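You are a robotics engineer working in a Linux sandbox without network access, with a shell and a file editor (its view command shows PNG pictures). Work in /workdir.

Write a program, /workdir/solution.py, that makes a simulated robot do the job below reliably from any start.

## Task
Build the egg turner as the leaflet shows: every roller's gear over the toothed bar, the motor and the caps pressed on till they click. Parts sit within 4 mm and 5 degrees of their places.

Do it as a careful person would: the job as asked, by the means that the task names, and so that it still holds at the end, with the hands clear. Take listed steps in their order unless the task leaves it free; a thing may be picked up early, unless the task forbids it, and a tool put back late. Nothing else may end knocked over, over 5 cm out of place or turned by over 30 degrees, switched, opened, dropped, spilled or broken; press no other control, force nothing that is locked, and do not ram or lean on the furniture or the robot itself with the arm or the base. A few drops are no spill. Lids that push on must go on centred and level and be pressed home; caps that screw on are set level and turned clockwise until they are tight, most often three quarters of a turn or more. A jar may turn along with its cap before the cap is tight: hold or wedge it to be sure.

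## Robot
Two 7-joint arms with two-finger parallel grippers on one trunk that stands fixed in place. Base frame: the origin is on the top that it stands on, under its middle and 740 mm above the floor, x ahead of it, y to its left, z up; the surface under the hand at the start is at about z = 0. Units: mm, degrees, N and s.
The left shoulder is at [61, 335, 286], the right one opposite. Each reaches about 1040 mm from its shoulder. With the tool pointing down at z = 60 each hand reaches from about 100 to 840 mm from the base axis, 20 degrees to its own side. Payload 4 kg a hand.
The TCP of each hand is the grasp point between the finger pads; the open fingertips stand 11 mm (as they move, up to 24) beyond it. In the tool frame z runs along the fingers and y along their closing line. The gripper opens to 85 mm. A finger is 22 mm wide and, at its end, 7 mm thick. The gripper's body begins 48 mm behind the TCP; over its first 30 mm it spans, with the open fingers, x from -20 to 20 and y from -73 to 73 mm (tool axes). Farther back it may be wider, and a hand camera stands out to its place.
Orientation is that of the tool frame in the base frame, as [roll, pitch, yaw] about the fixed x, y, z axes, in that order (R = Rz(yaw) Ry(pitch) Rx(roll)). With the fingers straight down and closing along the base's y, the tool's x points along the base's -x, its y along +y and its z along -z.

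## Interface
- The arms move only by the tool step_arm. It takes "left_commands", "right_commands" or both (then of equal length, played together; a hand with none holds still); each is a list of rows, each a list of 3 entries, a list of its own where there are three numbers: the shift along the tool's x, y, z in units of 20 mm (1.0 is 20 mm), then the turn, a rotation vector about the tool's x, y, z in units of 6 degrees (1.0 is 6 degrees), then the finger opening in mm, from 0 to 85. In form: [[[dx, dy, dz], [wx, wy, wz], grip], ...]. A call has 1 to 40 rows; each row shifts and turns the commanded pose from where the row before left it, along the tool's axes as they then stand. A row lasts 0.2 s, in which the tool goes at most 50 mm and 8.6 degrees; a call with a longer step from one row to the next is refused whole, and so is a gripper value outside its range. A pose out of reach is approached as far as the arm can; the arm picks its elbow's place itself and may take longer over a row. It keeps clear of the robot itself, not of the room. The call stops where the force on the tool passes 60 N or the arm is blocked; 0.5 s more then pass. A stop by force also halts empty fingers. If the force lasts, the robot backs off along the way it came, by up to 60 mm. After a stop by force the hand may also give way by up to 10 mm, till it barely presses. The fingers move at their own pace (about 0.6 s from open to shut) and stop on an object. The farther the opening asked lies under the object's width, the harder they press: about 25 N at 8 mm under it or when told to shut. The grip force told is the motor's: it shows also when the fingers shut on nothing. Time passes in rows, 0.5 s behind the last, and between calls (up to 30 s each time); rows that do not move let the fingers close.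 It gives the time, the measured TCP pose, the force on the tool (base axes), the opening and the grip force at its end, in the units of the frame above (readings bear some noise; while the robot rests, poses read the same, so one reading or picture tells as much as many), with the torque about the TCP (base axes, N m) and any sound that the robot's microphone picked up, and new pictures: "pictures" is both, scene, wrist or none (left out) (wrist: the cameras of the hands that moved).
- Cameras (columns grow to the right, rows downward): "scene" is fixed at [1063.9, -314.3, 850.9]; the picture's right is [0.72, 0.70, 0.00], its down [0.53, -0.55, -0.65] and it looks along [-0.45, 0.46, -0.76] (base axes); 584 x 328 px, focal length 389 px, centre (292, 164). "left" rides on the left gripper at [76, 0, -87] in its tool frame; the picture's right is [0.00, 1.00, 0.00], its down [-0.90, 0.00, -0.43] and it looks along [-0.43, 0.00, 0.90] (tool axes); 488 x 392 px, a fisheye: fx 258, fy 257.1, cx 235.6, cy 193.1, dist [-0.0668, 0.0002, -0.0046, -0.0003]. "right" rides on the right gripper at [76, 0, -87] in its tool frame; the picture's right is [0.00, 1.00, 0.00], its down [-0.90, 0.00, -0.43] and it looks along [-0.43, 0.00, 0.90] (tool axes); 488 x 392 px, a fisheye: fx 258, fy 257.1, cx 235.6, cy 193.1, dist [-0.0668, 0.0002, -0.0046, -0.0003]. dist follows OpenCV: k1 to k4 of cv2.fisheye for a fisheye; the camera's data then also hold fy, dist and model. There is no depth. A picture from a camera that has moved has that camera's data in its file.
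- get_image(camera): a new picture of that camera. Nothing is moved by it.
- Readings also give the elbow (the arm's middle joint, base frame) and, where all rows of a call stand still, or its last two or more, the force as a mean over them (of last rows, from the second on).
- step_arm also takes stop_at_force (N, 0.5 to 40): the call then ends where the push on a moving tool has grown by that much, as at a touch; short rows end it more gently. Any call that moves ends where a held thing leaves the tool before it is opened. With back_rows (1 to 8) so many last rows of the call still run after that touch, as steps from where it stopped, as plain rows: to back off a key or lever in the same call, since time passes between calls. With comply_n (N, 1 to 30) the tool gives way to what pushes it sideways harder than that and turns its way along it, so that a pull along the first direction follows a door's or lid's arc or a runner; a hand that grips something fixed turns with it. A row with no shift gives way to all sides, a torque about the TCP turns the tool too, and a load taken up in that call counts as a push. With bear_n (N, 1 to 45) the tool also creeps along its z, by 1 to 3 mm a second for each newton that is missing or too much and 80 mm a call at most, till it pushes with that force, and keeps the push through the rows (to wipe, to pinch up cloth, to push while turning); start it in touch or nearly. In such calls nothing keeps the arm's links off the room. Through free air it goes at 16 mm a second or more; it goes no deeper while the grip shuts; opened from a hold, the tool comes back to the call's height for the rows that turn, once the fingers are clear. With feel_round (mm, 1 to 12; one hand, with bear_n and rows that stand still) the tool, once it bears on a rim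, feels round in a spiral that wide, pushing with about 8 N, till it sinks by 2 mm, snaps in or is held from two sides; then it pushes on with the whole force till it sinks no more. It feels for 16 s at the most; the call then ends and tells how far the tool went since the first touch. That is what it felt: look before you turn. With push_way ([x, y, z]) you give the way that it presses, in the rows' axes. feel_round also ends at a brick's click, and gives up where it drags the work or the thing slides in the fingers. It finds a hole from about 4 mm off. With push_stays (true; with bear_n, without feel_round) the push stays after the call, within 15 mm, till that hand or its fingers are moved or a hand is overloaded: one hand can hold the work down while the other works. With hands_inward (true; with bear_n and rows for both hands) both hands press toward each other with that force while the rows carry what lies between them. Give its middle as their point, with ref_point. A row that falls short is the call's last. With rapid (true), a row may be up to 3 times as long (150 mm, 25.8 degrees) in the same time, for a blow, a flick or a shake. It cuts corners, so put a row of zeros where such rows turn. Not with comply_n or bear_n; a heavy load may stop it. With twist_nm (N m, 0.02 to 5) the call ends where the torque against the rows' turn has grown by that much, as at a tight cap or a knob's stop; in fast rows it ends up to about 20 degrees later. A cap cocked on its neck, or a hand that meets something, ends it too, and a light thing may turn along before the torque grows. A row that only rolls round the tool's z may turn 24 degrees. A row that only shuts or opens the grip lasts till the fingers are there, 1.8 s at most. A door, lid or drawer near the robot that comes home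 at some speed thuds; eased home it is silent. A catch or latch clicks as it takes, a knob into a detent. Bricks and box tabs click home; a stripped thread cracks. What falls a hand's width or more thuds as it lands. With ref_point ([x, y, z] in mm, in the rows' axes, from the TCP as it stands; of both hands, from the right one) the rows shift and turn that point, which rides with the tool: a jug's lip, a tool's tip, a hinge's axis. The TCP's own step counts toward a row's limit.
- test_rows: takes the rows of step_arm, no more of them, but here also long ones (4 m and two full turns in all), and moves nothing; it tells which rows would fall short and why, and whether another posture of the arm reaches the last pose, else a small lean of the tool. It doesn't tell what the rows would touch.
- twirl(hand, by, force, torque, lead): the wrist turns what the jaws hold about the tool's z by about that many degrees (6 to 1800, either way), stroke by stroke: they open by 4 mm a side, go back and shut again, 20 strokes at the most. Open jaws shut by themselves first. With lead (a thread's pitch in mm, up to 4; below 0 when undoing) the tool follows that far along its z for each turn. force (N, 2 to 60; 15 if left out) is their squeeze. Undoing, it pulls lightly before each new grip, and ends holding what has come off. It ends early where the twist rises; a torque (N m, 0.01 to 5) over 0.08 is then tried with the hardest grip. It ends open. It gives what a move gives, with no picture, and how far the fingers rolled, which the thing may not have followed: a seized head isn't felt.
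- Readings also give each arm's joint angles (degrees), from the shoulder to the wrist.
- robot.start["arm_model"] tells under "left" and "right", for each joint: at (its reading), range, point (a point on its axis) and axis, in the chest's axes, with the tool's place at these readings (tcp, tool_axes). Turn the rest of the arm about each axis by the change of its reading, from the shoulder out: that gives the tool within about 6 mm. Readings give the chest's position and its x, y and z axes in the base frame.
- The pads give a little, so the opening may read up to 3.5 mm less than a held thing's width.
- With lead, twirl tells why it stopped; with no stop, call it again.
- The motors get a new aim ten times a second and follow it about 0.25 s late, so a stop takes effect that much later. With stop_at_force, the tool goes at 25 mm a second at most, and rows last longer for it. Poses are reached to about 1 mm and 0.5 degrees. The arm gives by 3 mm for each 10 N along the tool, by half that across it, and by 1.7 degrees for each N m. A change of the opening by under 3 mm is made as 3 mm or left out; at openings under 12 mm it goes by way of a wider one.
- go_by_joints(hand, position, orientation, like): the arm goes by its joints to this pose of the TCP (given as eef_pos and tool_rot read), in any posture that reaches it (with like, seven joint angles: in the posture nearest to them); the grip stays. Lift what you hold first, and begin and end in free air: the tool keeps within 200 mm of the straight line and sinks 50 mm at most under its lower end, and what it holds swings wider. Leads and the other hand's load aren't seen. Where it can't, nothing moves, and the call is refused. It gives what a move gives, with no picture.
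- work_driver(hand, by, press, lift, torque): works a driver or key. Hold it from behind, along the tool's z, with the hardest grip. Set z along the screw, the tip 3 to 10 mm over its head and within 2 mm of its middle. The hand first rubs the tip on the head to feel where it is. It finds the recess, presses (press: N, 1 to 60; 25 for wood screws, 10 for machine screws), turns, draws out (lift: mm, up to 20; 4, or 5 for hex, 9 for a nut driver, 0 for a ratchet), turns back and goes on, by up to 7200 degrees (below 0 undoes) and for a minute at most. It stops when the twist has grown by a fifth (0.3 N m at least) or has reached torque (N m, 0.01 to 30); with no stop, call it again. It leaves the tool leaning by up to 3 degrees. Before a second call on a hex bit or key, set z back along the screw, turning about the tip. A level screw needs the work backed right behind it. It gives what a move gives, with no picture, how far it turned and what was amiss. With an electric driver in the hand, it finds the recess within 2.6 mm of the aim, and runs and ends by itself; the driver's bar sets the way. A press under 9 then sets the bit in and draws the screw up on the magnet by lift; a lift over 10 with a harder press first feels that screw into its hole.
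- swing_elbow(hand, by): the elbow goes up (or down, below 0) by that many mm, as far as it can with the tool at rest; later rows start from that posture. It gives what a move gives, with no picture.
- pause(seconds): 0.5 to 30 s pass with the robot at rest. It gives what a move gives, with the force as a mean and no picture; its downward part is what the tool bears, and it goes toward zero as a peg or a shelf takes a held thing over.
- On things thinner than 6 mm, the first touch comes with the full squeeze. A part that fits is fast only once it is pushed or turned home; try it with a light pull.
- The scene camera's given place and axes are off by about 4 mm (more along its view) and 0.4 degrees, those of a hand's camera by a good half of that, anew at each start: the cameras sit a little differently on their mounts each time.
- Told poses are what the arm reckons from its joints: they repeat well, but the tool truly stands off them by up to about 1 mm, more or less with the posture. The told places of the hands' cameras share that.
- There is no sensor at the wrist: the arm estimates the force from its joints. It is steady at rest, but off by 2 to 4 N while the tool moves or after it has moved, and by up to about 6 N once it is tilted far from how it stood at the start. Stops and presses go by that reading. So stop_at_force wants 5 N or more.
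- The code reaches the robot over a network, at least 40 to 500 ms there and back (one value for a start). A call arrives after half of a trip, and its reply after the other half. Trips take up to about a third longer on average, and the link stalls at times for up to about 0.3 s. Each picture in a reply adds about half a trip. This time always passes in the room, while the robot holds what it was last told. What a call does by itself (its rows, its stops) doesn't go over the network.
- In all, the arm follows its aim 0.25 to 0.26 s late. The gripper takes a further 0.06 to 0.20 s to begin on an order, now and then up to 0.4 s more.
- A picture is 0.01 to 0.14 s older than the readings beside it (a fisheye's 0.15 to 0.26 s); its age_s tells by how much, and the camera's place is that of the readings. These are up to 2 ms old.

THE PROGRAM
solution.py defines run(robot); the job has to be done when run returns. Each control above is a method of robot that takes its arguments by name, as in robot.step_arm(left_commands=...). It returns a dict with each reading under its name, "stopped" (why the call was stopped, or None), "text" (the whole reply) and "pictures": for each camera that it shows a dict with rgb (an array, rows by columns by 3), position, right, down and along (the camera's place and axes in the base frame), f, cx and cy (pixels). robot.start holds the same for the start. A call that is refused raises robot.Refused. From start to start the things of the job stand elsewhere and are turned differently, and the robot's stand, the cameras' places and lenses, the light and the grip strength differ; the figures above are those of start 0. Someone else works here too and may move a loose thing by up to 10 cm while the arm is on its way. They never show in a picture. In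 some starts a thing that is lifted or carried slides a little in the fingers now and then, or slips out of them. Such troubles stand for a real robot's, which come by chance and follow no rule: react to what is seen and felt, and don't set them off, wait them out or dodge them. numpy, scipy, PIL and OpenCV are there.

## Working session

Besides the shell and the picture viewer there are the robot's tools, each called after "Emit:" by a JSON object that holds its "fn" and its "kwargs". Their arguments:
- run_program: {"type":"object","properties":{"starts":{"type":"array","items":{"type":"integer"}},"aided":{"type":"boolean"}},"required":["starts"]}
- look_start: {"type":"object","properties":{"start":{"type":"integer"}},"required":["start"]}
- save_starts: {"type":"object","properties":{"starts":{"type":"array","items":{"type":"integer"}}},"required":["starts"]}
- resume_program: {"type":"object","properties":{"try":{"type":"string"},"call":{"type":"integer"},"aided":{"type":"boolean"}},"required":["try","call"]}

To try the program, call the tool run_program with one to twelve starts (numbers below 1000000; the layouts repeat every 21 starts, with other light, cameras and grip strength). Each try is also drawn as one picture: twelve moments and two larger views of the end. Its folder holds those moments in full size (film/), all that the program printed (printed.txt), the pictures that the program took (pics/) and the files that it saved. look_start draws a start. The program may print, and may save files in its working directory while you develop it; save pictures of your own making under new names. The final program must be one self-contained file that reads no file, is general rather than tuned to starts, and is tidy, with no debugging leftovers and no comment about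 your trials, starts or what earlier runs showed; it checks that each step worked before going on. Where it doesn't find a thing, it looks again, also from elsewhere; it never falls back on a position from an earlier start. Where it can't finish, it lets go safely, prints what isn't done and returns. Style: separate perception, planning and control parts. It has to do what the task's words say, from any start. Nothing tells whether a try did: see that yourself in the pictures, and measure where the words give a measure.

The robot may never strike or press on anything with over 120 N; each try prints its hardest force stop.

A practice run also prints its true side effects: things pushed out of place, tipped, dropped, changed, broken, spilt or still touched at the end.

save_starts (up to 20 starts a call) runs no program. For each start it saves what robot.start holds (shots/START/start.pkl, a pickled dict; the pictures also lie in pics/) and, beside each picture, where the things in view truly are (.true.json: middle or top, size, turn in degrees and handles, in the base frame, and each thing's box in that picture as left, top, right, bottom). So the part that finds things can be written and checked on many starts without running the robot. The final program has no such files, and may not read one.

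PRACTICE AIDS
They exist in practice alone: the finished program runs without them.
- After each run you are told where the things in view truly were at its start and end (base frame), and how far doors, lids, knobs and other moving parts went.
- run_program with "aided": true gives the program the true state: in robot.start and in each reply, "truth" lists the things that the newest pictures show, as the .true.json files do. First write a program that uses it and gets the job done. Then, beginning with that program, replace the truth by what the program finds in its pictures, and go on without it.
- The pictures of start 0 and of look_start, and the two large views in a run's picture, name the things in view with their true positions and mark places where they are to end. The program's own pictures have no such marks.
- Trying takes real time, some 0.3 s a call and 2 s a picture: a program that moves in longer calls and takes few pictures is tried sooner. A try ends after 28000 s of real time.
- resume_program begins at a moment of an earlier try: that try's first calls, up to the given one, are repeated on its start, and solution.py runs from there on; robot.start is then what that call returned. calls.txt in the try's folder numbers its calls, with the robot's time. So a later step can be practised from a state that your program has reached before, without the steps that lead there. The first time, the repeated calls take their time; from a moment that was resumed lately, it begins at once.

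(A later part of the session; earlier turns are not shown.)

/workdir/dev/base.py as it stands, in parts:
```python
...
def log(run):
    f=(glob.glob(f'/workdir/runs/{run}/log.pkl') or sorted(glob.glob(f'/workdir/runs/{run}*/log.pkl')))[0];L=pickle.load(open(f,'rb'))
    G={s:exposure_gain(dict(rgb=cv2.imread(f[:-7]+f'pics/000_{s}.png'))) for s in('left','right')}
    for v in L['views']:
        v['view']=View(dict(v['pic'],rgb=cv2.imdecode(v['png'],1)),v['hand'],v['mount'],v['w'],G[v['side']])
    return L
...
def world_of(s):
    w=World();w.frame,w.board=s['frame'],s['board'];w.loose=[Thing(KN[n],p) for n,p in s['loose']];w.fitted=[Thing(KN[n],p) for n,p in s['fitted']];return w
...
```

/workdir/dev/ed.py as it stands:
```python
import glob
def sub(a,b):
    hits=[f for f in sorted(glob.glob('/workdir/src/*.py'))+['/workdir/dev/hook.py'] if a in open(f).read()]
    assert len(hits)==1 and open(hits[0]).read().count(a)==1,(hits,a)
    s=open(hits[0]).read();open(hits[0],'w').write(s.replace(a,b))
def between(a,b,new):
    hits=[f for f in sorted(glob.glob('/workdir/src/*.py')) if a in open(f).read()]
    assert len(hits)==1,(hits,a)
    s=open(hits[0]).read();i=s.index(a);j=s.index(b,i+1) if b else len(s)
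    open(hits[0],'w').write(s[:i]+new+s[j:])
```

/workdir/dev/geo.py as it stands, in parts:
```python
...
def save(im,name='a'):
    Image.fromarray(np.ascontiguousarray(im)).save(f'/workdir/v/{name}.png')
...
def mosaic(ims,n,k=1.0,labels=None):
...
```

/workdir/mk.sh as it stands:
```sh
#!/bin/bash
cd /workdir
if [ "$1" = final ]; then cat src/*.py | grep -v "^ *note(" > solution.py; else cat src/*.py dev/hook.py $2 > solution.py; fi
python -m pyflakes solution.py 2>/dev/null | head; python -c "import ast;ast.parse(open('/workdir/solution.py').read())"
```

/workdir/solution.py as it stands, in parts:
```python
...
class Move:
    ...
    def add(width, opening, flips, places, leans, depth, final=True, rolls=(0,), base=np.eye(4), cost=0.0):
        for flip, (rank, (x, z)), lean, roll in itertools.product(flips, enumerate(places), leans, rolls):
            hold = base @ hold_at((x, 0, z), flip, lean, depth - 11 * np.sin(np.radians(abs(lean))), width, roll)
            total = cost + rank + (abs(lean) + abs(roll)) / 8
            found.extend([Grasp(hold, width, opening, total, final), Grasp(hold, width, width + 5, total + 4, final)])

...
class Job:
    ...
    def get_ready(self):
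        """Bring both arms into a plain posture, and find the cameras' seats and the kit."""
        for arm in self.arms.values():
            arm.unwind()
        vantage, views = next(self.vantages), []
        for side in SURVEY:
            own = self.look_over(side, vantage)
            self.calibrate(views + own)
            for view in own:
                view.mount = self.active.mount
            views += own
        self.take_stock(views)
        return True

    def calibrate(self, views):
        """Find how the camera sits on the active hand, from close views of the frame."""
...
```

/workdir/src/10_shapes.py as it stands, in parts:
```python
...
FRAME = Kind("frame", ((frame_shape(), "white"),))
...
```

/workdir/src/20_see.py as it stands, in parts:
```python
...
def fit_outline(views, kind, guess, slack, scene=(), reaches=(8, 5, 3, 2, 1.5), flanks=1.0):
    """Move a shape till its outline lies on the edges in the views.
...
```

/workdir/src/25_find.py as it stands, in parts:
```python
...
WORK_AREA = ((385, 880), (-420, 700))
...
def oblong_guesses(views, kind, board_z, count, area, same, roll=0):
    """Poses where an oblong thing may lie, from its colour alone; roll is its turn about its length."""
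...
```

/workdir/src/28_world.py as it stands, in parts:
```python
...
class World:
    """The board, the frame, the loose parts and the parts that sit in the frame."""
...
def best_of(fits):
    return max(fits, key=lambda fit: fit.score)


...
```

View /workdir/v/a.png

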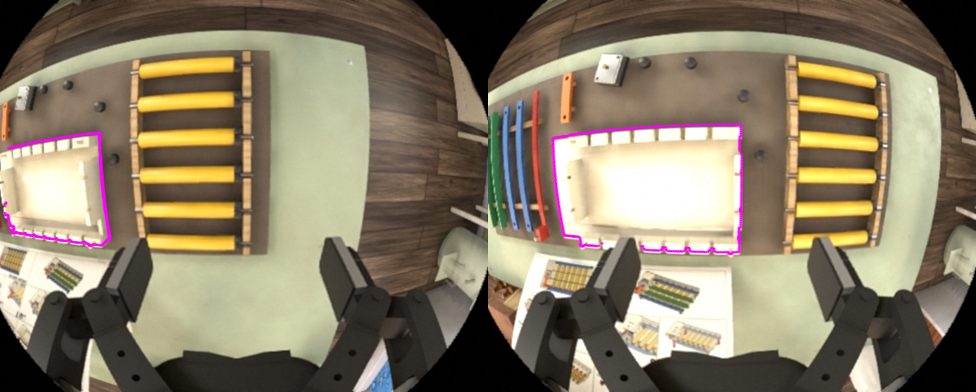

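```bash
cd /workdir/dev; cat > t.py <<'EOF'
from base import *
import os
def best(vs,w):
    gs=([] if w.frame is None else [w.frame])+list(itertools.chain(*oblong_guesses(vs,FRAME,w.level,1,WORK_AREA,())))
    return round(best_of([fit_outline(vs,FRAME,g,(15,15,3,.01,.01,5),[],(12,8,5,3,2,1.5)) for g in gs]).support,2)
for d in sorted(glob.glob('/workdir/runs/02[456]*'))+sorted(glob.glob('/workdir/runs/020*')):
    n=os.path.basename(d);L=log(n);V=L['views']
    r0=best([V[i]['view'] for i in (0,1)],World())
    j=next(i for i,v in enumerate(V) if v['side']=='left')
    right=[V[i]['view'] for i in (j-6,j-5)];m=next(v['mount'] for v in V[j:] if v['side']=='right') if any(v['side']=='right' for v in V[j:]) else right[0].mount
    for v in right: v.mount=m
    own=[V[i]['view'] for i in (j,j+1)];w=world_of(V[j]['state'])
    print(n[4:],'right',r0,'both',best(right+own,w),'own',best(own,w),end=' | ')
EOF
timeout 570 python t.py
```

```text
start102 right 0.94 both 0.79 own 0.98 | start105 right 0.83 both 0.76 own 0.96 | start108 right 0.95 both 0.75 own 0.98 | start17 right 0.98 both 0.86 own 0.98 | start326 right 0.95 both 0.8 own 0.95 | start335 right 0.92 both 0.95 own 0.98 | start400 right 0.71 both 0.77 own 0.96 | start401 right 0.88 both 0.63 own 0.89 | start402 right 0.93 both 0.67 own 0.96 | start403 right 0.96 both 0.51 own 0.97 | start404 right 0.95 both 0.61 own 0.96 | start405 right 0.94 both 0.9 own 0.98 | start406 right 0.88 both 0.79 own 0.98 | start407 right 0.96 both 0.95 own 0.98 | start408 right 0.95 both 0.84 own 0.88 | start409 right 0.96 both 0.69 own 0.97 | start410 right 0.96 both 0.62 own 0.98 | start411 right 0.98 both 0.82 own 0.99 | start326 right 0.96 both 0.83 own 0.95 | start402 right 0.95 both 0.68 own 0.95 | start406 right 0.91 both 0.82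 own 0.97 | start407 right 0.96 both 0.95 own 0.98 | start408 right 0.94 both 0.87 own 0.91 | start412 right 0.86 both 0.79 own 0.95 | start105 right 0.84 both 0.77 own 0.98 | start108 right 0.96 both 0.72 own 0.98 | start111 right 0.89 both 0.83 own 0.97 | start2005 right 0.96 both 0.85 own 0.97 | start2029 right 0.98 both 0.84 own 0.98 | start2057 right 0.96 both 0.82 own 0.99 | 
```

```bash
cd /workdir/dev; cat > e.py <<'EOF'
from ed import *
sub('''            self.calibrate(views + own)
''','''            self.calibrate(own)
''')
EOF
python e.py; cd ..; ./mk.sh final; awk 'length>120{print FILENAME": "FNR": "length}' solution.py; cat > dev/lint.py <<'EOF'
import ast,builtins,collections
src=open('/workdir/solution.py').read();T=ast.parse(src)
loads=collections.Counter(n.id for n in ast.walk(T) if isinstance(n,ast.Name) and isinstance(n.ctx,ast.Load))
attrs=collections.Counter(n.attr for n in ast.walk(T) if isinstance(n,ast.Attribute) and isinstance(n.ctx,ast.Load))
top=set()
for n in T.body:
    if isinstance(n,(ast.FunctionDef,ast.ClassDef)): top.add(n.name)
    elif isinstance(n,ast.Assign): top|={x.id for t in n.targets for x in ast.walk(t) if isinstance(x,ast.Name)}
    elif isinstance(n,(ast.Import,ast.ImportFrom)): top|={a.asname or a.name for a in n.names}
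print('unused top',[t for t in top if not loads[t]])
for c in [n for n in T.body if isinstance(n,ast.ClassDef)]:
    print(c.name,[f.name for f in c.body if isinstance(f,ast.FunctionDef) and not attrs[f.name] and not f.name.startswith('__')],end='; ')
print()
def funcs(b):
    for n in b:
        if isinstance(n,ast.FunctionDef): yield n
        elif isinstance(n,ast.ClassDef): yield from funcs(n.body)
for f in funcs(T.body):
    st={n.id for n in ast.walk(f) if isinstance(n,ast.Name) and isinstance(n.ctx,ast.Store)}|{n.arg for n in ast.walk(f) if isinstance(n,ast.arg)}|{n.name for n in ast.walk(f) if isinstance(n,(ast.FunctionDef,ast.ExceptHandler)) and n is not f and n.name}
    ld={n.id for n in ast.walk(f) if isinstance(n,ast.Name) and isinstance(n.ctx,ast.Load)}
    u=st-ld-{'_','self'};m=ld-st-top-set(dir(builtins))
    if u or m: print(f.name,'unused',u,'undefined',m)
EOF
python dev/lint.py; grep -n "note\|truth\|open(\|start [0-9]" solution.py; wc solution.py; sed -n 88,130p solution.py
```

```text
unused top ['run']
Shape []; Kind []; View []; Marks []; Fit []; TopMap []; Thing []; World []; Grasp []; Move []; Trouble []; Arm []; Job []; 
  2087  12582 101442 solution.py
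# ======================================================================================
# Shapes
# ======================================================================================

def box(xs, ys, zs):
    return np.array(list(itertools.product(xs, ys, zs)), float)


def lathe(profile, at=(0, 0, 0), axis=2, sides=20):
    """The corners of a round solid, from (radius, height) pairs along one axis."""
    angles = (np.arange(sides) + 0.5) * 2 * np.pi / sides
    grow = 2 / (1 + np.cos(np.pi / sides))
    corners = [(grow * r * np.cos(a), grow * r * np.sin(a), h) for r, h in profile for a in angles]
    return np.roll(corners, (axis + 1) % 3, axis=1) + np.asarray(at, float)


def merlons(ends, gaps, gap, across, top, chamfer):
    """The pieces of a wall along x that stand between chamfered gaps."""
    pieces = []
    for start, end in zip([ends[0]] + [g + gap / 2 for g in gaps],
                          [g - gap / 2 for g in gaps] + [ends[1]]):
        narrow = (start + chamfer * (start != ends[0]), end - chamfer * (end != ends[1]))
        pieces.append(np.vstack([box((start, end), across, (1, top - 3)), box(narrow, across, [top])]))
    return pieces


class Shape:
    """A union of convex solids. The coloured ones give the outline that is sought in pictures."""

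    def __init__(self, coloured, others=(), spacing=2.5, ends_only=False):
        self.solids = list(coloured) + list(others)
        self.coloured = len(coloured)
        self.corners = np.vstack(self.solids)
        self.low, self.high = self.corners.min(0), self.corners.max(0)
        hulls = [ConvexHull(solid) for solid in self.solids]
        faces = [np.unique(np.round(hull.equations, 5), axis=0) for hull in hulls]
        self.planes = np.vstack(faces)
        self.firsts = np.cumsum([0] + [len(f) for f in faces[:-1]])
        samples = [sample for hull in hulls[:self.coloured] for sample in self._edge_samples(hull, spacing)
                   if not ends_only or abs(sample[1][0]) < 0.5]
        self.points, self.tangents, self.normals = (np.array(c) for c in zip(*samples))
        edges = np.array([point for hull in hulls for point, _, _ in self._edge_samples(hull, spacing)])
        self.skin = edges[self.distance(edges) > -0.1]
```

```bash
cd /workdir; grep -l Traceback runs/02*/printed.txt; cp -r src src_bak5
```

```text
(no output)
```

Emit:
{"fn": "run_program", "kwargs": {"starts": [500,501,502,503,504,505,506,507,508,509,510,511]}}

```text
start 500: the program ran to its end; ended at 689 s after 288 calls; force stops 0; side effects: none; picture: runs/027_start500/film.png
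truly, at the start (base frame, mm): toothed bar middle [581.0, 380.0, 41.0], turned 180.0 degrees; egg roller middle [710.0, -135.0, 26.0], turned 180.0 degrees; egg roller middle [658.0, -135.0, 26.0], turned 180.0 degrees; egg roller middle [606.0, -135.0, 26.0], turned 180.0 degrees; egg roller middle [554.0, -135.0, 26.0], turned 180.0 degrees; egg roller middle [502.0, -135.0, 26.0], turned 180.0 degrees; egg roller middle [450.0, -135.0, 26.0], turned 180.0 degrees; keeper strip middle [580.0, 430.0, 23.0], turned 180.0 degrees; lane divider middle [580.0, 532.0, 24.0], turned 180.0 degrees; keeper strip middle [580.0, 482.0, 23.0], turned 180.0 degrees; lane divider middle [580.0, 578.0, 24.0], turned 180.0 degrees; drive arm middle [690.0, 300.0, 22.0], turned 90.0 degrees; push cap middle [612.0, -5.0, 17.0], turned -102.0 degrees; push cap middle [726.0, 158.0, 17.0], turned 25.0 degrees; push cap middle [727.0, 106.0, 17.0], turned -174.0 degrees; push cap middle [732.0, -15.0, 17.0], turned -78.0 degrees
truly, at the end (base frame, mm): toothed bar middle [463.0, 178.0, 35.0], turned 90.0 degrees; egg roller middle [532.0, 61.0, 33.0], turned 90.0 degrees; egg roller middle [531.0, 97.0, 33.0], turned 90.0 degrees; egg roller middle [532.0, 133.0, 33.0], turned 90.0 degrees; egg roller middle [532.0, 240.0, 33.0], turned 90.0 degrees; egg roller middle [532.0, 205.0, 33.0], turned 90.0 degrees; egg roller middle [532.0, 169.0, 33.0], turned 90.0 degrees; keeper strip middle [449.0, 150.0, 47.0], turned 90.0 degrees; lane divider middle [511.0, 151.0, 61.0], turned 90.0 degrees; keeper strip middle [613.0, 150.0, 47.0], turned 90.0 degrees; lane divider middle [562.0, 151.0, 61.0], turned 90.0 degrees; drive arm middle [498.0, 306.0, 48.0], turned 89.0 degrees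; push cap middle [450.0, 268.0, 59.0], turned -42.0 degrees; push cap middle [614.0, 268.0, 59.0], turned 39.0 degrees; push cap middle [449.0, 34.0, 59.0], turned -159.0 degrees; push cap middle [613.0, 34.0, 59.0], turned -48.0 degrees
The egg turner is built.

start 501: the program ran to its end; ended at 784 s after 336 calls; force stops 0; side effects: none; picture: runs/027_start501/film.png
truly, at the start (base frame, mm): toothed bar middle [580.0, 380.0, 41.0], turned -180.0 degrees; egg roller middle [711.0, -135.0, 26.0], turned -180.0 degrees; egg roller middle [659.0, -135.0, 26.0], turned -180.0 degrees; egg roller middle [607.0, -135.0, 26.0], turned -180.0 degrees; egg roller middle [555.0, -135.0, 26.0], turned -180.0 degrees; egg roller middle [503.0, -135.0, 26.0], turned -180.0 degrees; egg roller middle [451.0, -135.0, 26.0], turned -180.0 degrees; keeper strip middle [580.0, 430.0, 23.0], turned -180.0 degrees; lane divider middle [580.0, 532.0, 24.0], turned -180.0 degrees; keeper strip middle [580.0, 482.0, 23.0], turned -180.0 degrees; lane divider middle [580.0, 578.0, 24.0], turned -180.0 degrees; drive arm middle [690.0, 300.0, 22.0], turned 90.0 degrees; push cap middle [718.0, 263.0, 17.0], turned 110.0 degrees; push cap middle [656.0, 3.0, 17.0], turned -19.0 degrees; push cap middle [595.0, -10.0, 17.0], turned 136.0 degrees; push cap middle [758.0, 375.0, 8.0], turned 73.0 degrees
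truly, at the end (base frame, mm): toothed bar middle [463.0, 176.0, 35.0], turned 90.0 degrees; egg roller middle [531.0, 61.0, 33.0], turned 90.0 degrees; egg roller middle [531.0, 96.0, 33.0], turned -90.0 degrees; egg roller middle [531.0, 133.0, 33.0], turned 90.0 degrees; egg roller middle [531.0, 240.0, 33.0], turned 90.0 degrees; egg roller middle [531.0, 205.0, 33.0], turned 90.0 degrees; egg roller middle [531.0, 169.0, 33.0], turned 90.0 degrees; keeper strip middle [449.0, 151.0, 47.0], turned 90.0 degrees; lane divider middle [511.0, 151.0, 61.0], turned 90.0 degrees; keeper strip middle [613.0, 151.0, 47.0], turned 90.0 degrees; lane divider middle [561.0, 151.0, 61.0], turned 90.0 degrees; drive arm middle [498.0, 305.0, 48.0], turned 90.0 degrees; push cap middle [449.0, 34.0, 59.0], turned 157.0 degrees; push cap middle [449.0, 268.0, 59.0], turned 24.0 degrees; push cap middle [613.0, 267.0, 59.0], turned -149.0 degrees; push cap middle [613.0, 33.0, 59.0], turned 79.0 degrees
Trouble: the right arm didn't arrive: stopped in row 10 (right hand): the held thing left the tool; the commanded pose is now the measured one.
Trouble: the left arm didn't arrive: stopped in row 7 (left hand): the held thing left the tool; the commanded pose is now the measured one.
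The egg turner is built.

start 502: the program ran to its end; ended at 764 s after 297 calls; force stops 0; side effects: none; picture: runs/027_start502/film.png
truly, at the start (base frame, mm): toothed bar middle [580.0, 380.0, 41.0], turned -180.0 degrees; egg roller middle [711.0, -135.0, 26.0], turned -180.0 degrees; egg roller middle [659.0, -135.0, 26.0], turned -180.0 degrees; egg roller middle [607.0, -135.0, 26.0], turned -180.0 degrees; egg roller middle [555.0, -135.0, 26.0], turned -180.0 degrees; egg roller middle [503.0, -135.0, 26.0], turned -180.0 degrees; egg roller middle [451.0, -135.0, 26.0], turned -180.0 degrees; keeper strip middle [580.0, 430.0, 23.0], turned -180.0 degrees; lane divider middle [580.0, 532.0, 24.0], turned -180.0 degrees; keeper strip middle [580.0, 482.0, 23.0], turned -180.0 degrees; lane divider middle [580.0, 578.0, 24.0], turned -180.0 degrees; drive arm middle [690.0, 300.0, 22.0], turned 90.0 degrees; push cap middle [668.0, -22.0, 17.0], turned -180.0 degrees; push cap middle [681.0, 213.0, 17.0], turned -34.0 degrees; push cap middle [684.0, 261.0, 17.0], turned 138.0 degrees; push cap middle [727.0, 237.0, 17.0], turned 80.0 degrees
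truly, at the end (base frame, mm): toothed bar middle [464.0, 176.0, 35.0], turned 90.0 degrees; egg roller middle [531.0, 60.0, 33.0], turned 90.0 degrees; egg roller middle [531.0, 97.0, 33.0], turned 90.0 degrees; egg roller middle [530.0, 133.0, 33.0], turned 90.0 degrees; egg roller middle [532.0, 241.0, 33.0], turned 90.0 degrees; egg roller middle [532.0, 205.0, 33.0], turned 90.0 degrees; egg roller middle [533.0, 169.0, 33.0], turned 90.0 degrees; keeper strip middle [449.0, 151.0, 47.0], turned 90.0 degrees; lane divider middle [512.0, 152.0, 61.0], turned 89.0 degrees; keeper strip middle [614.0, 150.0, 47.0], turned 89.0 degrees; lane divider middle [561.0, 151.0, 61.0], turned 90.0 degrees; drive arm middle [499.0, 305.0, 48.0], turned 91.0 degrees; push cap middle [613.0, 33.0, 59.0], turned -135.0 degrees; push cap middle [450.0, 268.0, 59.0], turned -20.0 degrees; push cap middle [449.0, 34.0, 59.0], turned 139.0 degrees; push cap middle [614.0, 267.0, 59.0], turned 99.0 degrees
Trouble: the toothed bar didn't go down into its place.
Trouble: the toothed bar didn't go down into its place.
The egg turner is built.

start 503: the program ran to its end; ended at 755 s after 286 calls; force stops 0; side effects: none; picture: runs/027_start503/film.png
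truly, at the start (base frame, mm): toothed bar middle [581.0, 380.0, 41.0], turned 180.0 degrees; egg roller middle [710.0, -135.0, 26.0], turned 180.0 degrees; egg roller middle [658.0, -135.0, 26.0], turned 180.0 degrees; egg roller middle [606.0, -135.0, 26.0], turned 180.0 degrees; egg roller middle [554.0, -135.0, 26.0], turned 180.0 degrees; egg roller middle [502.0, -135.0, 26.0], turned 180.0 degrees; egg roller middle [450.0, -135.0, 26.0], turned 180.0 degrees; keeper strip middle [580.0, 430.0, 23.0], turned 180.0 degrees; lane divider middle [580.0, 532.0, 24.0], turned 180.0 degrees; keeper strip middle [580.0, 482.0, 23.0], turned 180.0 degrees; lane divider middle [580.0, 578.0, 24.0], turned 180.0 degrees; drive arm middle [690.0, 300.0, 22.0], turned 90.0 degrees; push cap middle [734.0, 105.0, 17.0], turned -3.0 degrees; push cap middle [725.0, -24.0, 17.0], turned -23.0 degrees; push cap middle [683.0, 43.0, 17.0], turned 104.0 degrees; push cap middle [715.0, 169.0, 17.0], turned -55.0 degrees
truly, at the end (base frame, mm): toothed bar middle [462.0, 176.0, 35.0], turned 90.0 degrees; egg roller middle [531.0, 61.0, 33.0], turned 90.0 degrees; egg roller middle [531.0, 97.0, 33.0], turned 90.0 degrees; egg roller middle [531.0, 133.0, 33.0], turned 90.0 degrees; egg roller middle [530.0, 241.0, 33.0], turned 90.0 degrees; egg roller middle [531.0, 205.0, 33.0], turned 90.0 degrees; egg roller middle [532.0, 169.0, 33.0], turned 90.0 degrees; keeper strip middle [449.0, 150.0, 47.0], turned 90.0 degrees; lane divider middle [511.0, 151.0, 61.0], turned 90.0 degrees; keeper strip middle [613.0, 150.0, 47.0], turned 90.0 degrees; lane divider middle [561.0, 151.0, 61.0], turned 90.0 degrees; drive arm middle [497.0, 305.0, 48.0], turned 91.0 degrees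; push cap middle [449.0, 33.0, 59.0], turned 13.0 degrees; push cap middle [613.0, 33.0, 59.0], turned 22.0 degrees; push cap middle [613.0, 267.0, 59.0], turned 134.0 degrees; push cap middle [449.0, 267.0, 59.0], turned -36.0 degrees
The egg turner is built.

start 504: the program ran to its end; ended at 957 s after 339 calls; force stops 0; side effects: none; picture: runs/027_start504/film.png
truly, at the start (base frame, mm): toothed bar middle [581.0, 380.0, 41.0], turned 180.0 degrees; egg roller middle [710.0, -135.0, 26.0], turned 180.0 degrees; egg roller middle [658.0, -135.0, 26.0], turned 180.0 degrees; egg roller middle [606.0, -135.0, 26.0], turned 180.0 degrees; egg roller middle [554.0, -135.0, 26.0], turned 180.0 degrees; egg roller middle [502.0, -135.0, 26.0], turned 180.0 degrees; egg roller middle [450.0, -135.0, 26.0], turned 180.0 degrees; keeper strip middle [580.0, 430.0, 23.0], turned 180.0 degrees; lane divider middle [580.0, 532.0, 24.0], turned 180.0 degrees; keeper strip middle [580.0, 482.0, 23.0], turned 180.0 degrees; lane divider middle [580.0, 578.0, 24.0], turned 180.0 degrees; drive arm middle [690.0, 300.0, 22.0], turned 90.0 degrees; push cap middle [662.0, -22.0, 17.0], turned -104.0 degrees; push cap middle [609.0, -22.0, 17.0], turned 85.0 degrees; push cap middle [757.0, 59.0, 8.0], turned 86.0 degrees; push cap middle [758.0, 156.0, 8.0], turned -93.0 degrees
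truly, at the end (base frame, mm): toothed bar middle [464.0, 177.0, 35.0], turned 90.0 degrees; egg roller middle [532.0, 60.0, 33.0], turned 90.0 degrees; egg roller middle [531.0, 97.0, 33.0], turned 90.0 degrees; egg roller middle [530.0, 133.0, 33.0], turned 90.0 degrees; egg roller middle [532.0, 241.0, 33.0], turned 90.0 degrees; egg roller middle [531.0, 205.0, 33.0], turned 90.0 degrees; egg roller middle [533.0, 169.0, 33.0], turned 90.0 degrees; keeper strip middle [449.0, 150.0, 47.0], turned 90.0 degrees; lane divider middle [512.0, 151.0, 61.0], turned 90.0 degrees; keeper strip middle [613.0, 150.0, 47.0], turned 90.0 degrees; lane divider middle [561.0, 151.0, 61.0], turned 90.0 degrees; drive arm middle [497.0, 306.0, 48.0], turned 90.0 degrees; push cap middle [614.0, 267.0, 59.0], turned -59.0 degrees; push cap middle [450.0, 268.0, 59.0], turned 147.0 degrees; push cap middle [449.0, 34.0, 59.0], turned -85.0 degrees; push cap middle [613.0, 33.0, 59.0], turned -139.0 degrees
Trouble: the drive arm didn't go down into its place.
The egg turner is built.

start 505: the program ran to its end; ended at 773 s after 306 calls; force stops 0; side effects: none; picture: runs/027_start505/film.png
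truly, at the start (base frame, mm): toothed bar middle [581.0, 380.0, 41.0], turned 180.0 degrees; egg roller middle [710.0, -135.0, 26.0], turned 180.0 degrees; egg roller middle [658.0, -135.0, 26.0], turned 180.0 degrees; egg roller middle [606.0, -135.0, 26.0], turned 180.0 degrees; egg roller middle [554.0, -135.0, 26.0], turned 180.0 degrees; egg roller middle [502.0, -135.0, 26.0], turned 180.0 degrees; egg roller middle [450.0, -135.0, 26.0], turned 180.0 degrees; keeper strip middle [580.0, 430.0, 23.0], turned 180.0 degrees; lane divider middle [580.0, 532.0, 24.0], turned 180.0 degrees; keeper strip middle [580.0, 482.0, 23.0], turned 180.0 degrees; lane divider middle [580.0, 578.0, 24.0], turned 180.0 degrees; drive arm middle [690.0, 300.0, 22.0], turned 90.0 degrees; push cap middle [680.0, 162.0, 17.0], turned 51.0 degrees; push cap middle [739.0, 201.0, 17.0], turned -2.0 degrees; push cap middle [750.0, 105.0, 8.0], turned -166.0 degrees; push cap middle [649.0, -18.0, 17.0], turned -27.0 degrees
truly, at the end (base frame, mm): toothed bar middle [459.0, 177.0, 35.0], turned 91.0 degrees; egg roller middle [528.0, 63.0, 33.0], turned 91.0 degrees; egg roller middle [528.0, 99.0, 33.0], turned 91.0 degrees; egg roller middle [527.0, 134.0, 33.0], turned 91.0 degrees; egg roller middle [527.0, 243.0, 33.0], turned 91.0 degrees; egg roller middle [527.0, 207.0, 33.0], turned 91.0 degrees; egg roller middle [528.0, 171.0, 33.0], turned 91.0 degrees; keeper strip middle [446.0, 151.0, 47.0], turned 91.0 degrees; lane divider middle [507.0, 153.0, 61.0], turned 91.0 degrees; keeper strip middle [609.0, 153.0, 47.0], turned 91.0 degrees; lane divider middle [557.0, 154.0, 61.0], turned 91.0 degrees; drive arm middle [491.0, 307.0, 48.0], turned 92.0 degrees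; push cap middle [443.0, 269.0, 59.0], turned 68.0 degrees; push cap middle [446.0, 35.0, 59.0], turned 14.0 degrees; push cap middle [610.0, 37.0, 59.0], turned -165.0 degrees; push cap middle [607.0, 271.0, 59.0], turned 3.0 degrees
Trouble: the toothed bar didn't go down into its place.
Trouble: the toothed bar didn't go down into its place.
Trouble: the drive arm didn't go down into its place.
The egg turner is built.

start 506: the program ran to its end; ended at 816 s after 315 calls; force stops 0; side effects: none; picture: runs/027_start506/film.png
truly, at the start (base frame, mm): toothed bar middle [580.0, 380.0, 41.0], turned -180.0 degrees; egg roller middle [711.0, -135.0, 26.0], turned -180.0 degrees; egg roller middle [659.0, -135.0, 26.0], turned -180.0 degrees; egg roller middle [607.0, -135.0, 26.0], turned -180.0 degrees; egg roller middle [555.0, -135.0, 26.0], turned -180.0 degrees; egg roller middle [503.0, -135.0, 26.0], turned -180.0 degrees; egg roller middle [451.0, -135.0, 26.0], turned -180.0 degrees; keeper strip middle [580.0, 430.0, 23.0], turned -180.0 degrees; lane divider middle [580.0, 532.0, 24.0], turned -180.0 degrees; keeper strip middle [580.0, 482.0, 23.0], turned -180.0 degrees; lane divider middle [580.0, 578.0, 24.0], turned -180.0 degrees; drive arm middle [690.0, 300.0, 22.0], turned 90.0 degrees; push cap middle [749.0, 201.0, 8.0], turned -49.0 degrees; push cap middle [736.0, 70.0, 17.0], turned 76.0 degrees; push cap middle [716.0, 156.0, 17.0], turned 92.0 degrees; push cap middle [767.0, 3.0, 8.0], turned -91.0 degrees
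truly, at the end (base frame, mm): toothed bar middle [463.0, 177.0, 35.0], turned 90.0 degrees; egg roller middle [531.0, 62.0, 33.0], turned 90.0 degrees; egg roller middle [531.0, 98.0, 33.0], turned 90.0 degrees; egg roller middle [532.0, 134.0, 33.0], turned 90.0 degrees; egg roller middle [531.0, 242.0, 33.0], turned 90.0 degrees; egg roller middle [531.0, 206.0, 33.0], turned 90.0 degrees; egg roller middle [532.0, 170.0, 33.0], turned 90.0 degrees; keeper strip middle [449.0, 151.0, 47.0], turned 90.0 degrees; lane divider middle [512.0, 153.0, 61.0], turned 90.0 degrees; keeper strip middle [612.0, 153.0, 47.0], turned 90.0 degrees; lane divider middle [561.0, 153.0, 61.0], turned 90.0 degrees; drive arm middle [497.0, 306.0, 48.0], turned 91.0 degrees; push cap middle [450.0, 35.0, 59.0], turned -50.0 degrees; push cap middle [613.0, 269.0, 59.0], turned 93.0 degrees; push cap middle [449.0, 269.0, 59.0], turned 108.0 degrees; push cap middle [614.0, 35.0, 59.0], turned -114.0 degrees
The egg turner is built.

start 507: the program ran to its end; ended at 840 s after 302 calls; force stops 0; side effects: none; picture: runs/027_start507/film.png
truly, at the start (base frame, mm): toothed bar middle [631.0, 330.0, 41.0], turned 180.0 degrees; egg roller middle [760.0, -185.0, 26.0], turned 180.0 degrees; egg roller middle [708.0, -185.0, 26.0], turned 180.0 degrees; egg roller middle [656.0, -185.0, 26.0], turned 180.0 degrees; egg roller middle [604.0, -185.0, 26.0], turned 180.0 degrees; egg roller middle [552.0, -185.0, 26.0], turned 180.0 degrees; egg roller middle [500.0, -185.0, 26.0], turned 180.0 degrees; keeper strip middle [630.0, 380.0, 23.0], turned 180.0 degrees; lane divider middle [630.0, 482.0, 24.0], turned 180.0 degrees; keeper strip middle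 [630.0, 432.0, 23.0], turned 180.0 degrees; lane divider middle [630.0, 528.0, 24.0], turned 180.0 degrees; drive arm middle [740.0, 250.0, 22.0], turned 90.0 degrees; push cap middle [765.0, -63.0, 17.0], turned -17.0 degrees; push cap middle [780.0, 156.0, 17.0], turned 160.0 degrees; push cap middle [723.0, -20.0, 17.0], turned -63.0 degrees; push cap middle [759.0, 292.0, 17.0], turned -76.0 degrees
truly, at the end (base frame, mm): toothed bar middle [513.0, 125.0, 35.0], turned 90.0 degrees; egg roller middle [582.0, 10.0, 33.0], turned 90.0 degrees; egg roller middle [582.0, 46.0, 33.0], turned 90.0 degrees; egg roller middle [581.0, 82.0, 33.0], turned 90.0 degrees; egg roller middle [581.0, 118.0, 33.0], turned 90.0 degrees; egg roller middle [582.0, 154.0, 33.0], turned 90.0 degrees; egg roller middle [581.0, 190.0, 33.0], turned 90.0 degrees; keeper strip middle [499.0, 99.0, 47.0], turned 90.0 degrees; lane divider middle [561.0, 101.0, 61.0], turned 90.0 degrees; keeper strip middle [663.0, 100.0, 47.0], turned 90.0 degrees; lane divider middle [612.0, 101.0, 61.0], turned 90.0 degrees; drive arm middle [547.0, 255.0, 48.0], turned 91.0 degrees; push cap middle [663.0, -17.0, 59.0], turned -31.0 degrees; push cap middle [499.0, 217.0, 59.0], turned 174.0 degrees; push cap middle [663.0, 217.0, 59.0], turned -32.0 degrees; push cap middle [499.0, -17.0, 59.0], turned -60.0 degrees
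The egg turner is built.

start 508: the program ran to its end; ended at 712 s after 301 calls; force stops 0; side effects: none; picture: runs/027_start508/film.png
truly, at the start (base frame, mm): toothed bar middle [581.0, 380.0, 41.0], turned 180.0 degrees; egg roller middle [710.0, -135.0, 26.0], turned 180.0 degrees; egg roller middle [658.0, -135.0, 26.0], turned 180.0 degrees; egg roller middle [606.0, -135.0, 26.0], turned 180.0 degrees; egg roller middle [554.0, -135.0, 26.0], turned 180.0 degrees; egg roller middle [502.0, -135.0, 26.0], turned 180.0 degrees; egg roller middle [450.0, -135.0, 26.0], turned 180.0 degrees; keeper strip middle [580.0, 430.0, 23.0], turned 180.0 degrees; lane divider middle [580.0, 532.0, 24.0], turned 180.0 degrees; keeper strip middle [580.0, 482.0, 23.0], turned 180.0 degrees; lane divider middle [580.0, 578.0, 24.0], turned 180.0 degrees; drive arm middle [690.0, 300.0, 22.0], turned 90.0 degrees; push cap middle [666.0, 14.0, 17.0], turned -134.0 degrees; push cap middle [580.0, -10.0, 17.0], turned -108.0 degrees; push cap middle [718.0, 89.0, 17.0], turned 20.0 degrees; push cap middle [726.0, 159.0, 17.0], turned -168.0 degrees
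truly, at the end (base frame, mm): toothed bar middle [463.0, 176.0, 35.0], turned 90.0 degrees; egg roller middle [532.0, 60.0, 33.0], turned 90.0 degrees; egg roller middle [531.0, 96.0, 33.0], turned 90.0 degrees; egg roller middle [532.0, 132.0, 33.0], turned 90.0 degrees; egg roller middle [531.0, 240.0, 33.0], turned 90.0 degrees; egg roller middle [531.0, 204.0, 33.0], turned 90.0 degrees; egg roller middle [532.0, 168.0, 33.0], turned 90.0 degrees; keeper strip middle [449.0, 150.0, 47.0], turned 90.0 degrees; lane divider middle [512.0, 151.0, 61.0], turned 90.0 degrees; keeper strip middle [613.0, 150.0, 47.0], turned 90.0 degrees; lane divider middle [562.0, 151.0, 61.0], turned 90.0 degrees; drive arm middle [497.0, 305.0, 48.0], turned 90.0 degrees; push cap middle [613.0, 267.0, 59.0], turned -105.0 degrees; push cap middle [449.0, 33.0, 59.0], turned -66.0 degrees; push cap middle [613.0, 33.0, 59.0], turned 33.0 degrees; push cap middle [449.0, 267.0, 59.0], turned -156.0 degrees
Trouble: the toothed bar didn't go down into its place.
Trouble: the toothed bar didn't go down into its place.
Trouble: the drive arm didn't go down into its place.
The egg turner is built.

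start 509: the program ran to its end; ended at 719 s after 290 calls; force stops 0; side effects: none; picture: runs/027_start509/film.png
truly, at the start (base frame, mm): toothed bar middle [581.0, 330.0, 41.0], turned 180.0 degrees; egg roller middle [710.0, -185.0, 26.0], turned 180.0 degrees; egg roller middle [658.0, -185.0, 26.0], turned 180.0 degrees; egg roller middle [606.0, -185.0, 26.0], turned 180.0 degrees; egg roller middle [554.0, -185.0, 26.0], turned 180.0 degrees; egg roller middle [502.0, -185.0, 26.0], turned 180.0 degrees; egg roller middle [450.0, -185.0, 26.0], turned 180.0 degrees; keeper strip middle [580.0, 380.0, 23.0], turned 180.0 degrees; lane divider middle [580.0, 482.0, 24.0], turned 180.0 degrees; keeper strip middle [580.0, 432.0, 23.0], turned 180.0 degrees; lane divider middle [580.0, 528.0, 24.0], turned 180.0 degrees; drive arm middle [690.0, 250.0, 22.0], turned 90.0 degrees; push cap middle [749.0, -309.0, 8.0], turned 149.0 degrees; push cap middle [719.0, 18.0, 17.0], turned -53.0 degrees; push cap middle [659.0, -58.0, 17.0], turned 169.0 degrees; push cap middle [723.0, -26.0, 17.0], turned -96.0 degrees
truly, at the end (base frame, mm): toothed bar middle [463.0, 128.0, 35.0], turned 90.0 degrees; egg roller middle [532.0, 11.0, 33.0], turned 90.0 degrees; egg roller middle [531.0, 48.0, 33.0], turned 90.0 degrees; egg roller middle [531.0, 83.0, 33.0], turned 90.0 degrees; egg roller middle [531.0, 120.0, 33.0], turned 90.0 degrees; egg roller middle [533.0, 192.0, 33.0], turned 90.0 degrees; egg roller middle [532.0, 156.0, 33.0], turned 90.0 degrees; keeper strip middle [449.0, 102.0, 47.0], turned 90.0 degrees; lane divider middle [512.0, 102.0, 61.0], turned 90.0 degrees; keeper strip middle [614.0, 101.0, 47.0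], turned 90.0 degrees; lane divider middle [561.0, 102.0, 61.0], turned 90.0 degrees; drive arm middle [499.0, 256.0, 48.0], turned 89.0 degrees; push cap middle [449.0, -16.0, 59.0], turned 178.0 degrees; push cap middle [614.0, 218.0, 59.0], turned -24.0 degrees; push cap middle [450.0, 218.0, 59.0], turned -161.0 degrees; push cap middle [613.0, -16.0, 59.0], turned -126.0 degrees
The egg turner is built.

start 510: the program ran to its end; ended at 737 s after 300 calls; force stops 0; side effects: none; picture: runs/027_start510/film.png
truly, at the start (base frame, mm): toothed bar middle [580.0, 380.0, 41.0], turned -180.0 degrees; egg roller middle [711.0, -135.0, 26.0], turned -180.0 degrees; egg roller middle [659.0, -135.0, 26.0], turned -180.0 degrees; egg roller middle [607.0, -135.0, 26.0], turned -180.0 degrees; egg roller middle [555.0, -135.0, 26.0], turned -180.0 degrees; egg roller middle [503.0, -135.0, 26.0], turned -180.0 degrees; egg roller middle [451.0, -135.0, 26.0], turned -180.0 degrees; keeper strip middle [580.0, 430.0, 23.0], turned -180.0 degrees; lane divider middle [580.0, 532.0, 24.0], turned -180.0 degrees; keeper strip middle [580.0, 482.0, 23.0], turned -180.0 degrees; lane divider middle [580.0, 578.0, 24.0], turned -180.0 degrees; drive arm middle [690.0, 300.0, 22.0], turned 90.0 degrees; push cap middle [682.0, 48.0, 17.0], turned 35.0 degrees; push cap middle [619.0, -22.0, 17.0], turned -114.0 degrees; push cap middle [719.0, 50.0, 17.0], turned 53.0 degrees; push cap middle [739.0, 86.0, 17.0], turned 126.0 degrees
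truly, at the end (base frame, mm): toothed bar middle [463.0, 178.0, 35.0], turned 90.0 degrees; egg roller middle [532.0, 61.0, 33.0], turned 90.0 degrees; egg roller middle [530.0, 96.0, 33.0], turned 90.0 degrees; egg roller middle [530.0, 132.0, 33.0], turned 90.0 degrees; egg roller middle [531.0, 240.0, 33.0], turned 90.0 degrees; egg roller middle [532.0, 205.0, 33.0], turned 90.0 degrees; egg roller middle [531.0, 169.0, 33.0], turned 90.0 degrees; keeper strip middle [449.0, 150.0, 47.0], turned 90.0 degrees; lane divider middle [511.0, 151.0, 61.0], turned 90.0 degrees; keeper strip middle [613.0, 150.0, 47.0], turned 90.0 degrees; lane divider middle [561.0, 151.0, 61.0], turned 90.0 degrees; drive arm middle [498.0, 307.0, 48.0], turned 89.0 degrees; push cap middle [449.0, 267.0, 59.0], turned 67.0 degrees; push cap middle [613.0, 267.0, 59.0], turned -69.0 degrees; push cap middle [613.0, 33.0, 59.0], turned 82.0 degrees; push cap middle [449.0, 33.0, 59.0], turned 145.0 degrees
Trouble: the left arm didn't arrive: stopped in row 3 (left hand): the held thing left the tool; the commanded pose is now the measured one.
The egg turner is built.

start 511: the program ran to its end; ended at 755 s after 289 calls; force stops 0; side effects: none; picture: runs/027_start511/film.png
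truly, at the start (base frame, mm): toothed bar middle [581.0, 380.0, 41.0], turned 180.0 degrees; egg roller middle [710.0, -135.0, 26.0], turned 180.0 degrees; egg roller middle [658.0, -135.0, 26.0], turned 180.0 degrees; egg roller middle [606.0, -135.0, 26.0], turned 180.0 degrees; egg roller middle [554.0, -135.0, 26.0], turned 180.0 degrees; egg roller middle [502.0, -135.0, 26.0], turned 180.0 degrees; egg roller middle [450.0, -135.0, 26.0], turned 180.0 degrees; keeper strip middle [580.0, 430.0, 23.0], turned 180.0 degrees; lane divider middle [580.0, 532.0, 24.0], turned 180.0 degrees; keeper strip middle [580.0, 482.0, 23.0], turned 180.0 degrees; lane divider middle [580.0, 578.0, 24.0], turned 180.0 degrees; drive arm middle [690.0, 300.0, 22.0], turned 90.0 degrees; push cap middle [716.0, 171.0, 17.0], turned -7.0 degrees; push cap middle [733.0, 65.0, 17.0], turned -107.0 degrees; push cap middle [651.0, 9.0, 17.0], turned 14.0 degrees; push cap middle [600.0, -4.0, 17.0], turned -35.0 degrees
truly, at the end (base frame, mm): toothed bar middle [463.0, 175.0, 35.0], turned 90.0 degrees; egg roller middle [531.0, 60.0, 33.0], turned 90.0 degrees; egg roller middle [531.0, 96.0, 33.0], turned 90.0 degrees; egg roller middle [530.0, 132.0, 33.0], turned 90.0 degrees; egg roller middle [530.0, 240.0, 33.0], turned 90.0 degrees; egg roller middle [531.0, 203.0, 33.0], turned 90.0 degrees; egg roller middle [532.0, 168.0, 33.0], turned 90.0 degrees; keeper strip middle [449.0, 149.0, 47.0], turned 90.0 degrees; lane divider middle [511.0, 150.0, 61.0], turned 90.0 degrees; keeper strip middle [612.0, 149.0, 47.0], turned 90.0 degrees; lane divider middle [560.0, 150.0, 61.0], turned 90.0 degrees; drive arm middle [497.0, 305.0, 48.0], turned 90.0 degrees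; push cap middle [449.0, 267.0, 59.0], turned 9.0 degrees; push cap middle [613.0, 33.0, 59.0], turned -93.0 degrees; push cap middle [613.0, 267.0, 59.0], turned 43.0 degrees; push cap middle [449.0, 33.0, 59.0], turned 34.0 degrees
The egg turner is built.
```

```bash
cd /workdir; ls runs/027_start501; ls runs/027_start501/pics | sed -n '1,3p;50,56p'; sed -n '58,100p' runs/027_start501/calls.txt | cut -c1-130; grep -n -B1 -A2 "BAR_APPROACH =" src_bak3/*.py
```

```text
calls.txt
film
film.png
pics
printed.txt
solution.py
000_left.json
000_left.png
000_right.json
050_left.png
056_left.json
056_left.png
060_left.json
060_left.png
063_left.json
063_left.png
58 200.6 s step_arm
59 201.7 s step_arm
60 203.0 s step_arm
61 205.6 s step_arm
62 207.6 s step_arm
63 211.4 s step_arm
64 213.4 s step_arm
65 216.0 s step_arm
66 216.9 s step_arm
67 218.8 s step_arm
68 220.0 s step_arm
69 221.2 s step_arm
70 225.9 s step_arm
71 228.6 s step_arm
72 231.8 s step_arm
73 232.9 s step_arm
74 234.7 s step_arm
75 236.1 s step_arm
76 238.6 s step_arm
77 240.6 s step_arm
78 243.8 s step_arm
79 247.4 s step_arm
80 249.4 s step_arm
81 251.8 s step_arm
82 252.8 s step_arm
83 254.8 s step_arm
84 255.9 s step_arm
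85 257.1 s step_arm
86 261.6 s step_arm
87 264.3 s step_arm
88 267.5 s step_arm
89 268.6 s step_arm
90 269.7 s step_arm
91 271.1 s step_arm
92 274.2 s step_arm
93 276.8 s step_arm
94 281.2 s step_arm
95 283.2 s step_arm
96 285.6 s step_arm
97 286.5 s step_arm
98 288.4 s step_arm
99 289.4 s step_arm
100 290.6 s step_arm
src_bak3/50_job.py-15-# The bar comes down clear of the rear wall. Then it leans on that wall, its free end first, to find its channel.
src_bak3/50_job.py:16:BAR_APPROACH = shift(y=-2.5), flat(MOTOR_X, BAR_Y + 0.5, 0, -0.35) @ shift(-MOTOR_X, -BAR_Y)
src_bak3/50_job.py-17-TROUBLES_PER_STEP, MOVES_PER_STEP = 12, 40
src_bak3/50_job.py-18-
```

View /workdir/runs/027_start501/film.png

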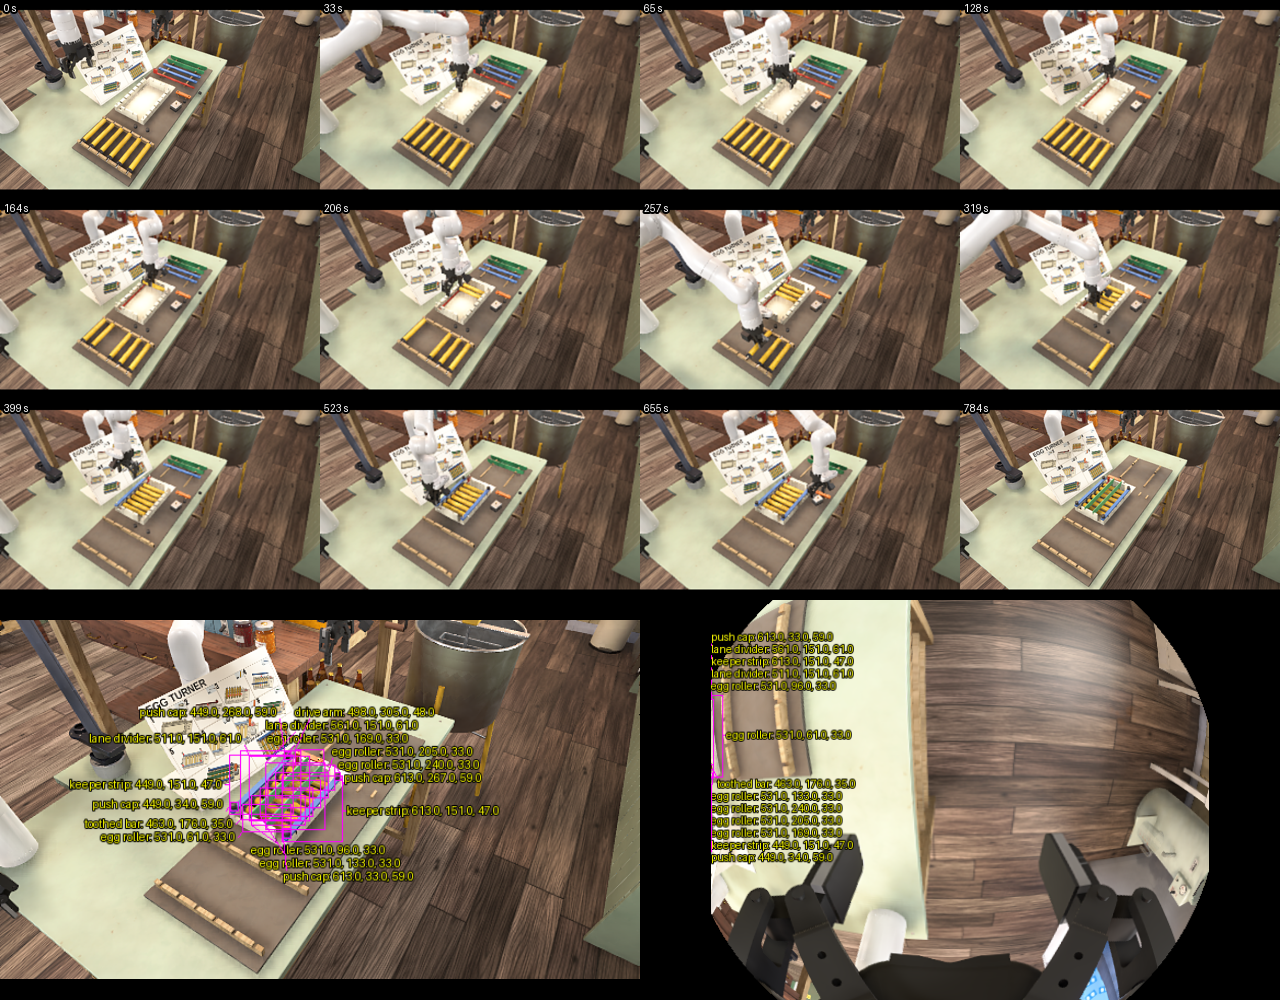

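```bash
cd /workdir/runs/027_start501/pics; ls *.png | tr '\n' ' ' | cut -c380-900; cat 096_right.json 2>/dev/null | head -c 600; cd /workdir/dev; cat > t.py <<'EOF'
from base import *
fs=[f for f in sorted(glob.glob('/workdir/runs/027_start501/pics/*.png')) if 93<=int(f.split('/')[-1][:3])<=124]
save(mosaic([cv2.resize(cv2.imread(f)[...,::-1],None,fx=.68,fy=.68,interpolation=cv2.INTER_AREA) for f in fs],4,labels=[f.split('/')[-1] for f in fs]))
EOF
python t.py
```

```text
t.png 066_left.png 067_left.png 068_left.png 074_left.png 078_left.png 081_left.png 083_left.png 084_left.png 085_left.png 086_left.png 092_left.png 096_left.png 099_left.png 100_left.png 103_right.png 104_right.png 105_right.png 111_right.png 114_right.png 118_right.png 119_right.png 120_right.png 121_right.png 122_right.png 128_right.png 133_right.png 134_right.png 136_right.png 141_right.png 145_right.png 148_right.png 149_right.png 150_right.png 151_right.png 152_right.png 158_right.png 161_right.png 165_right.p
```

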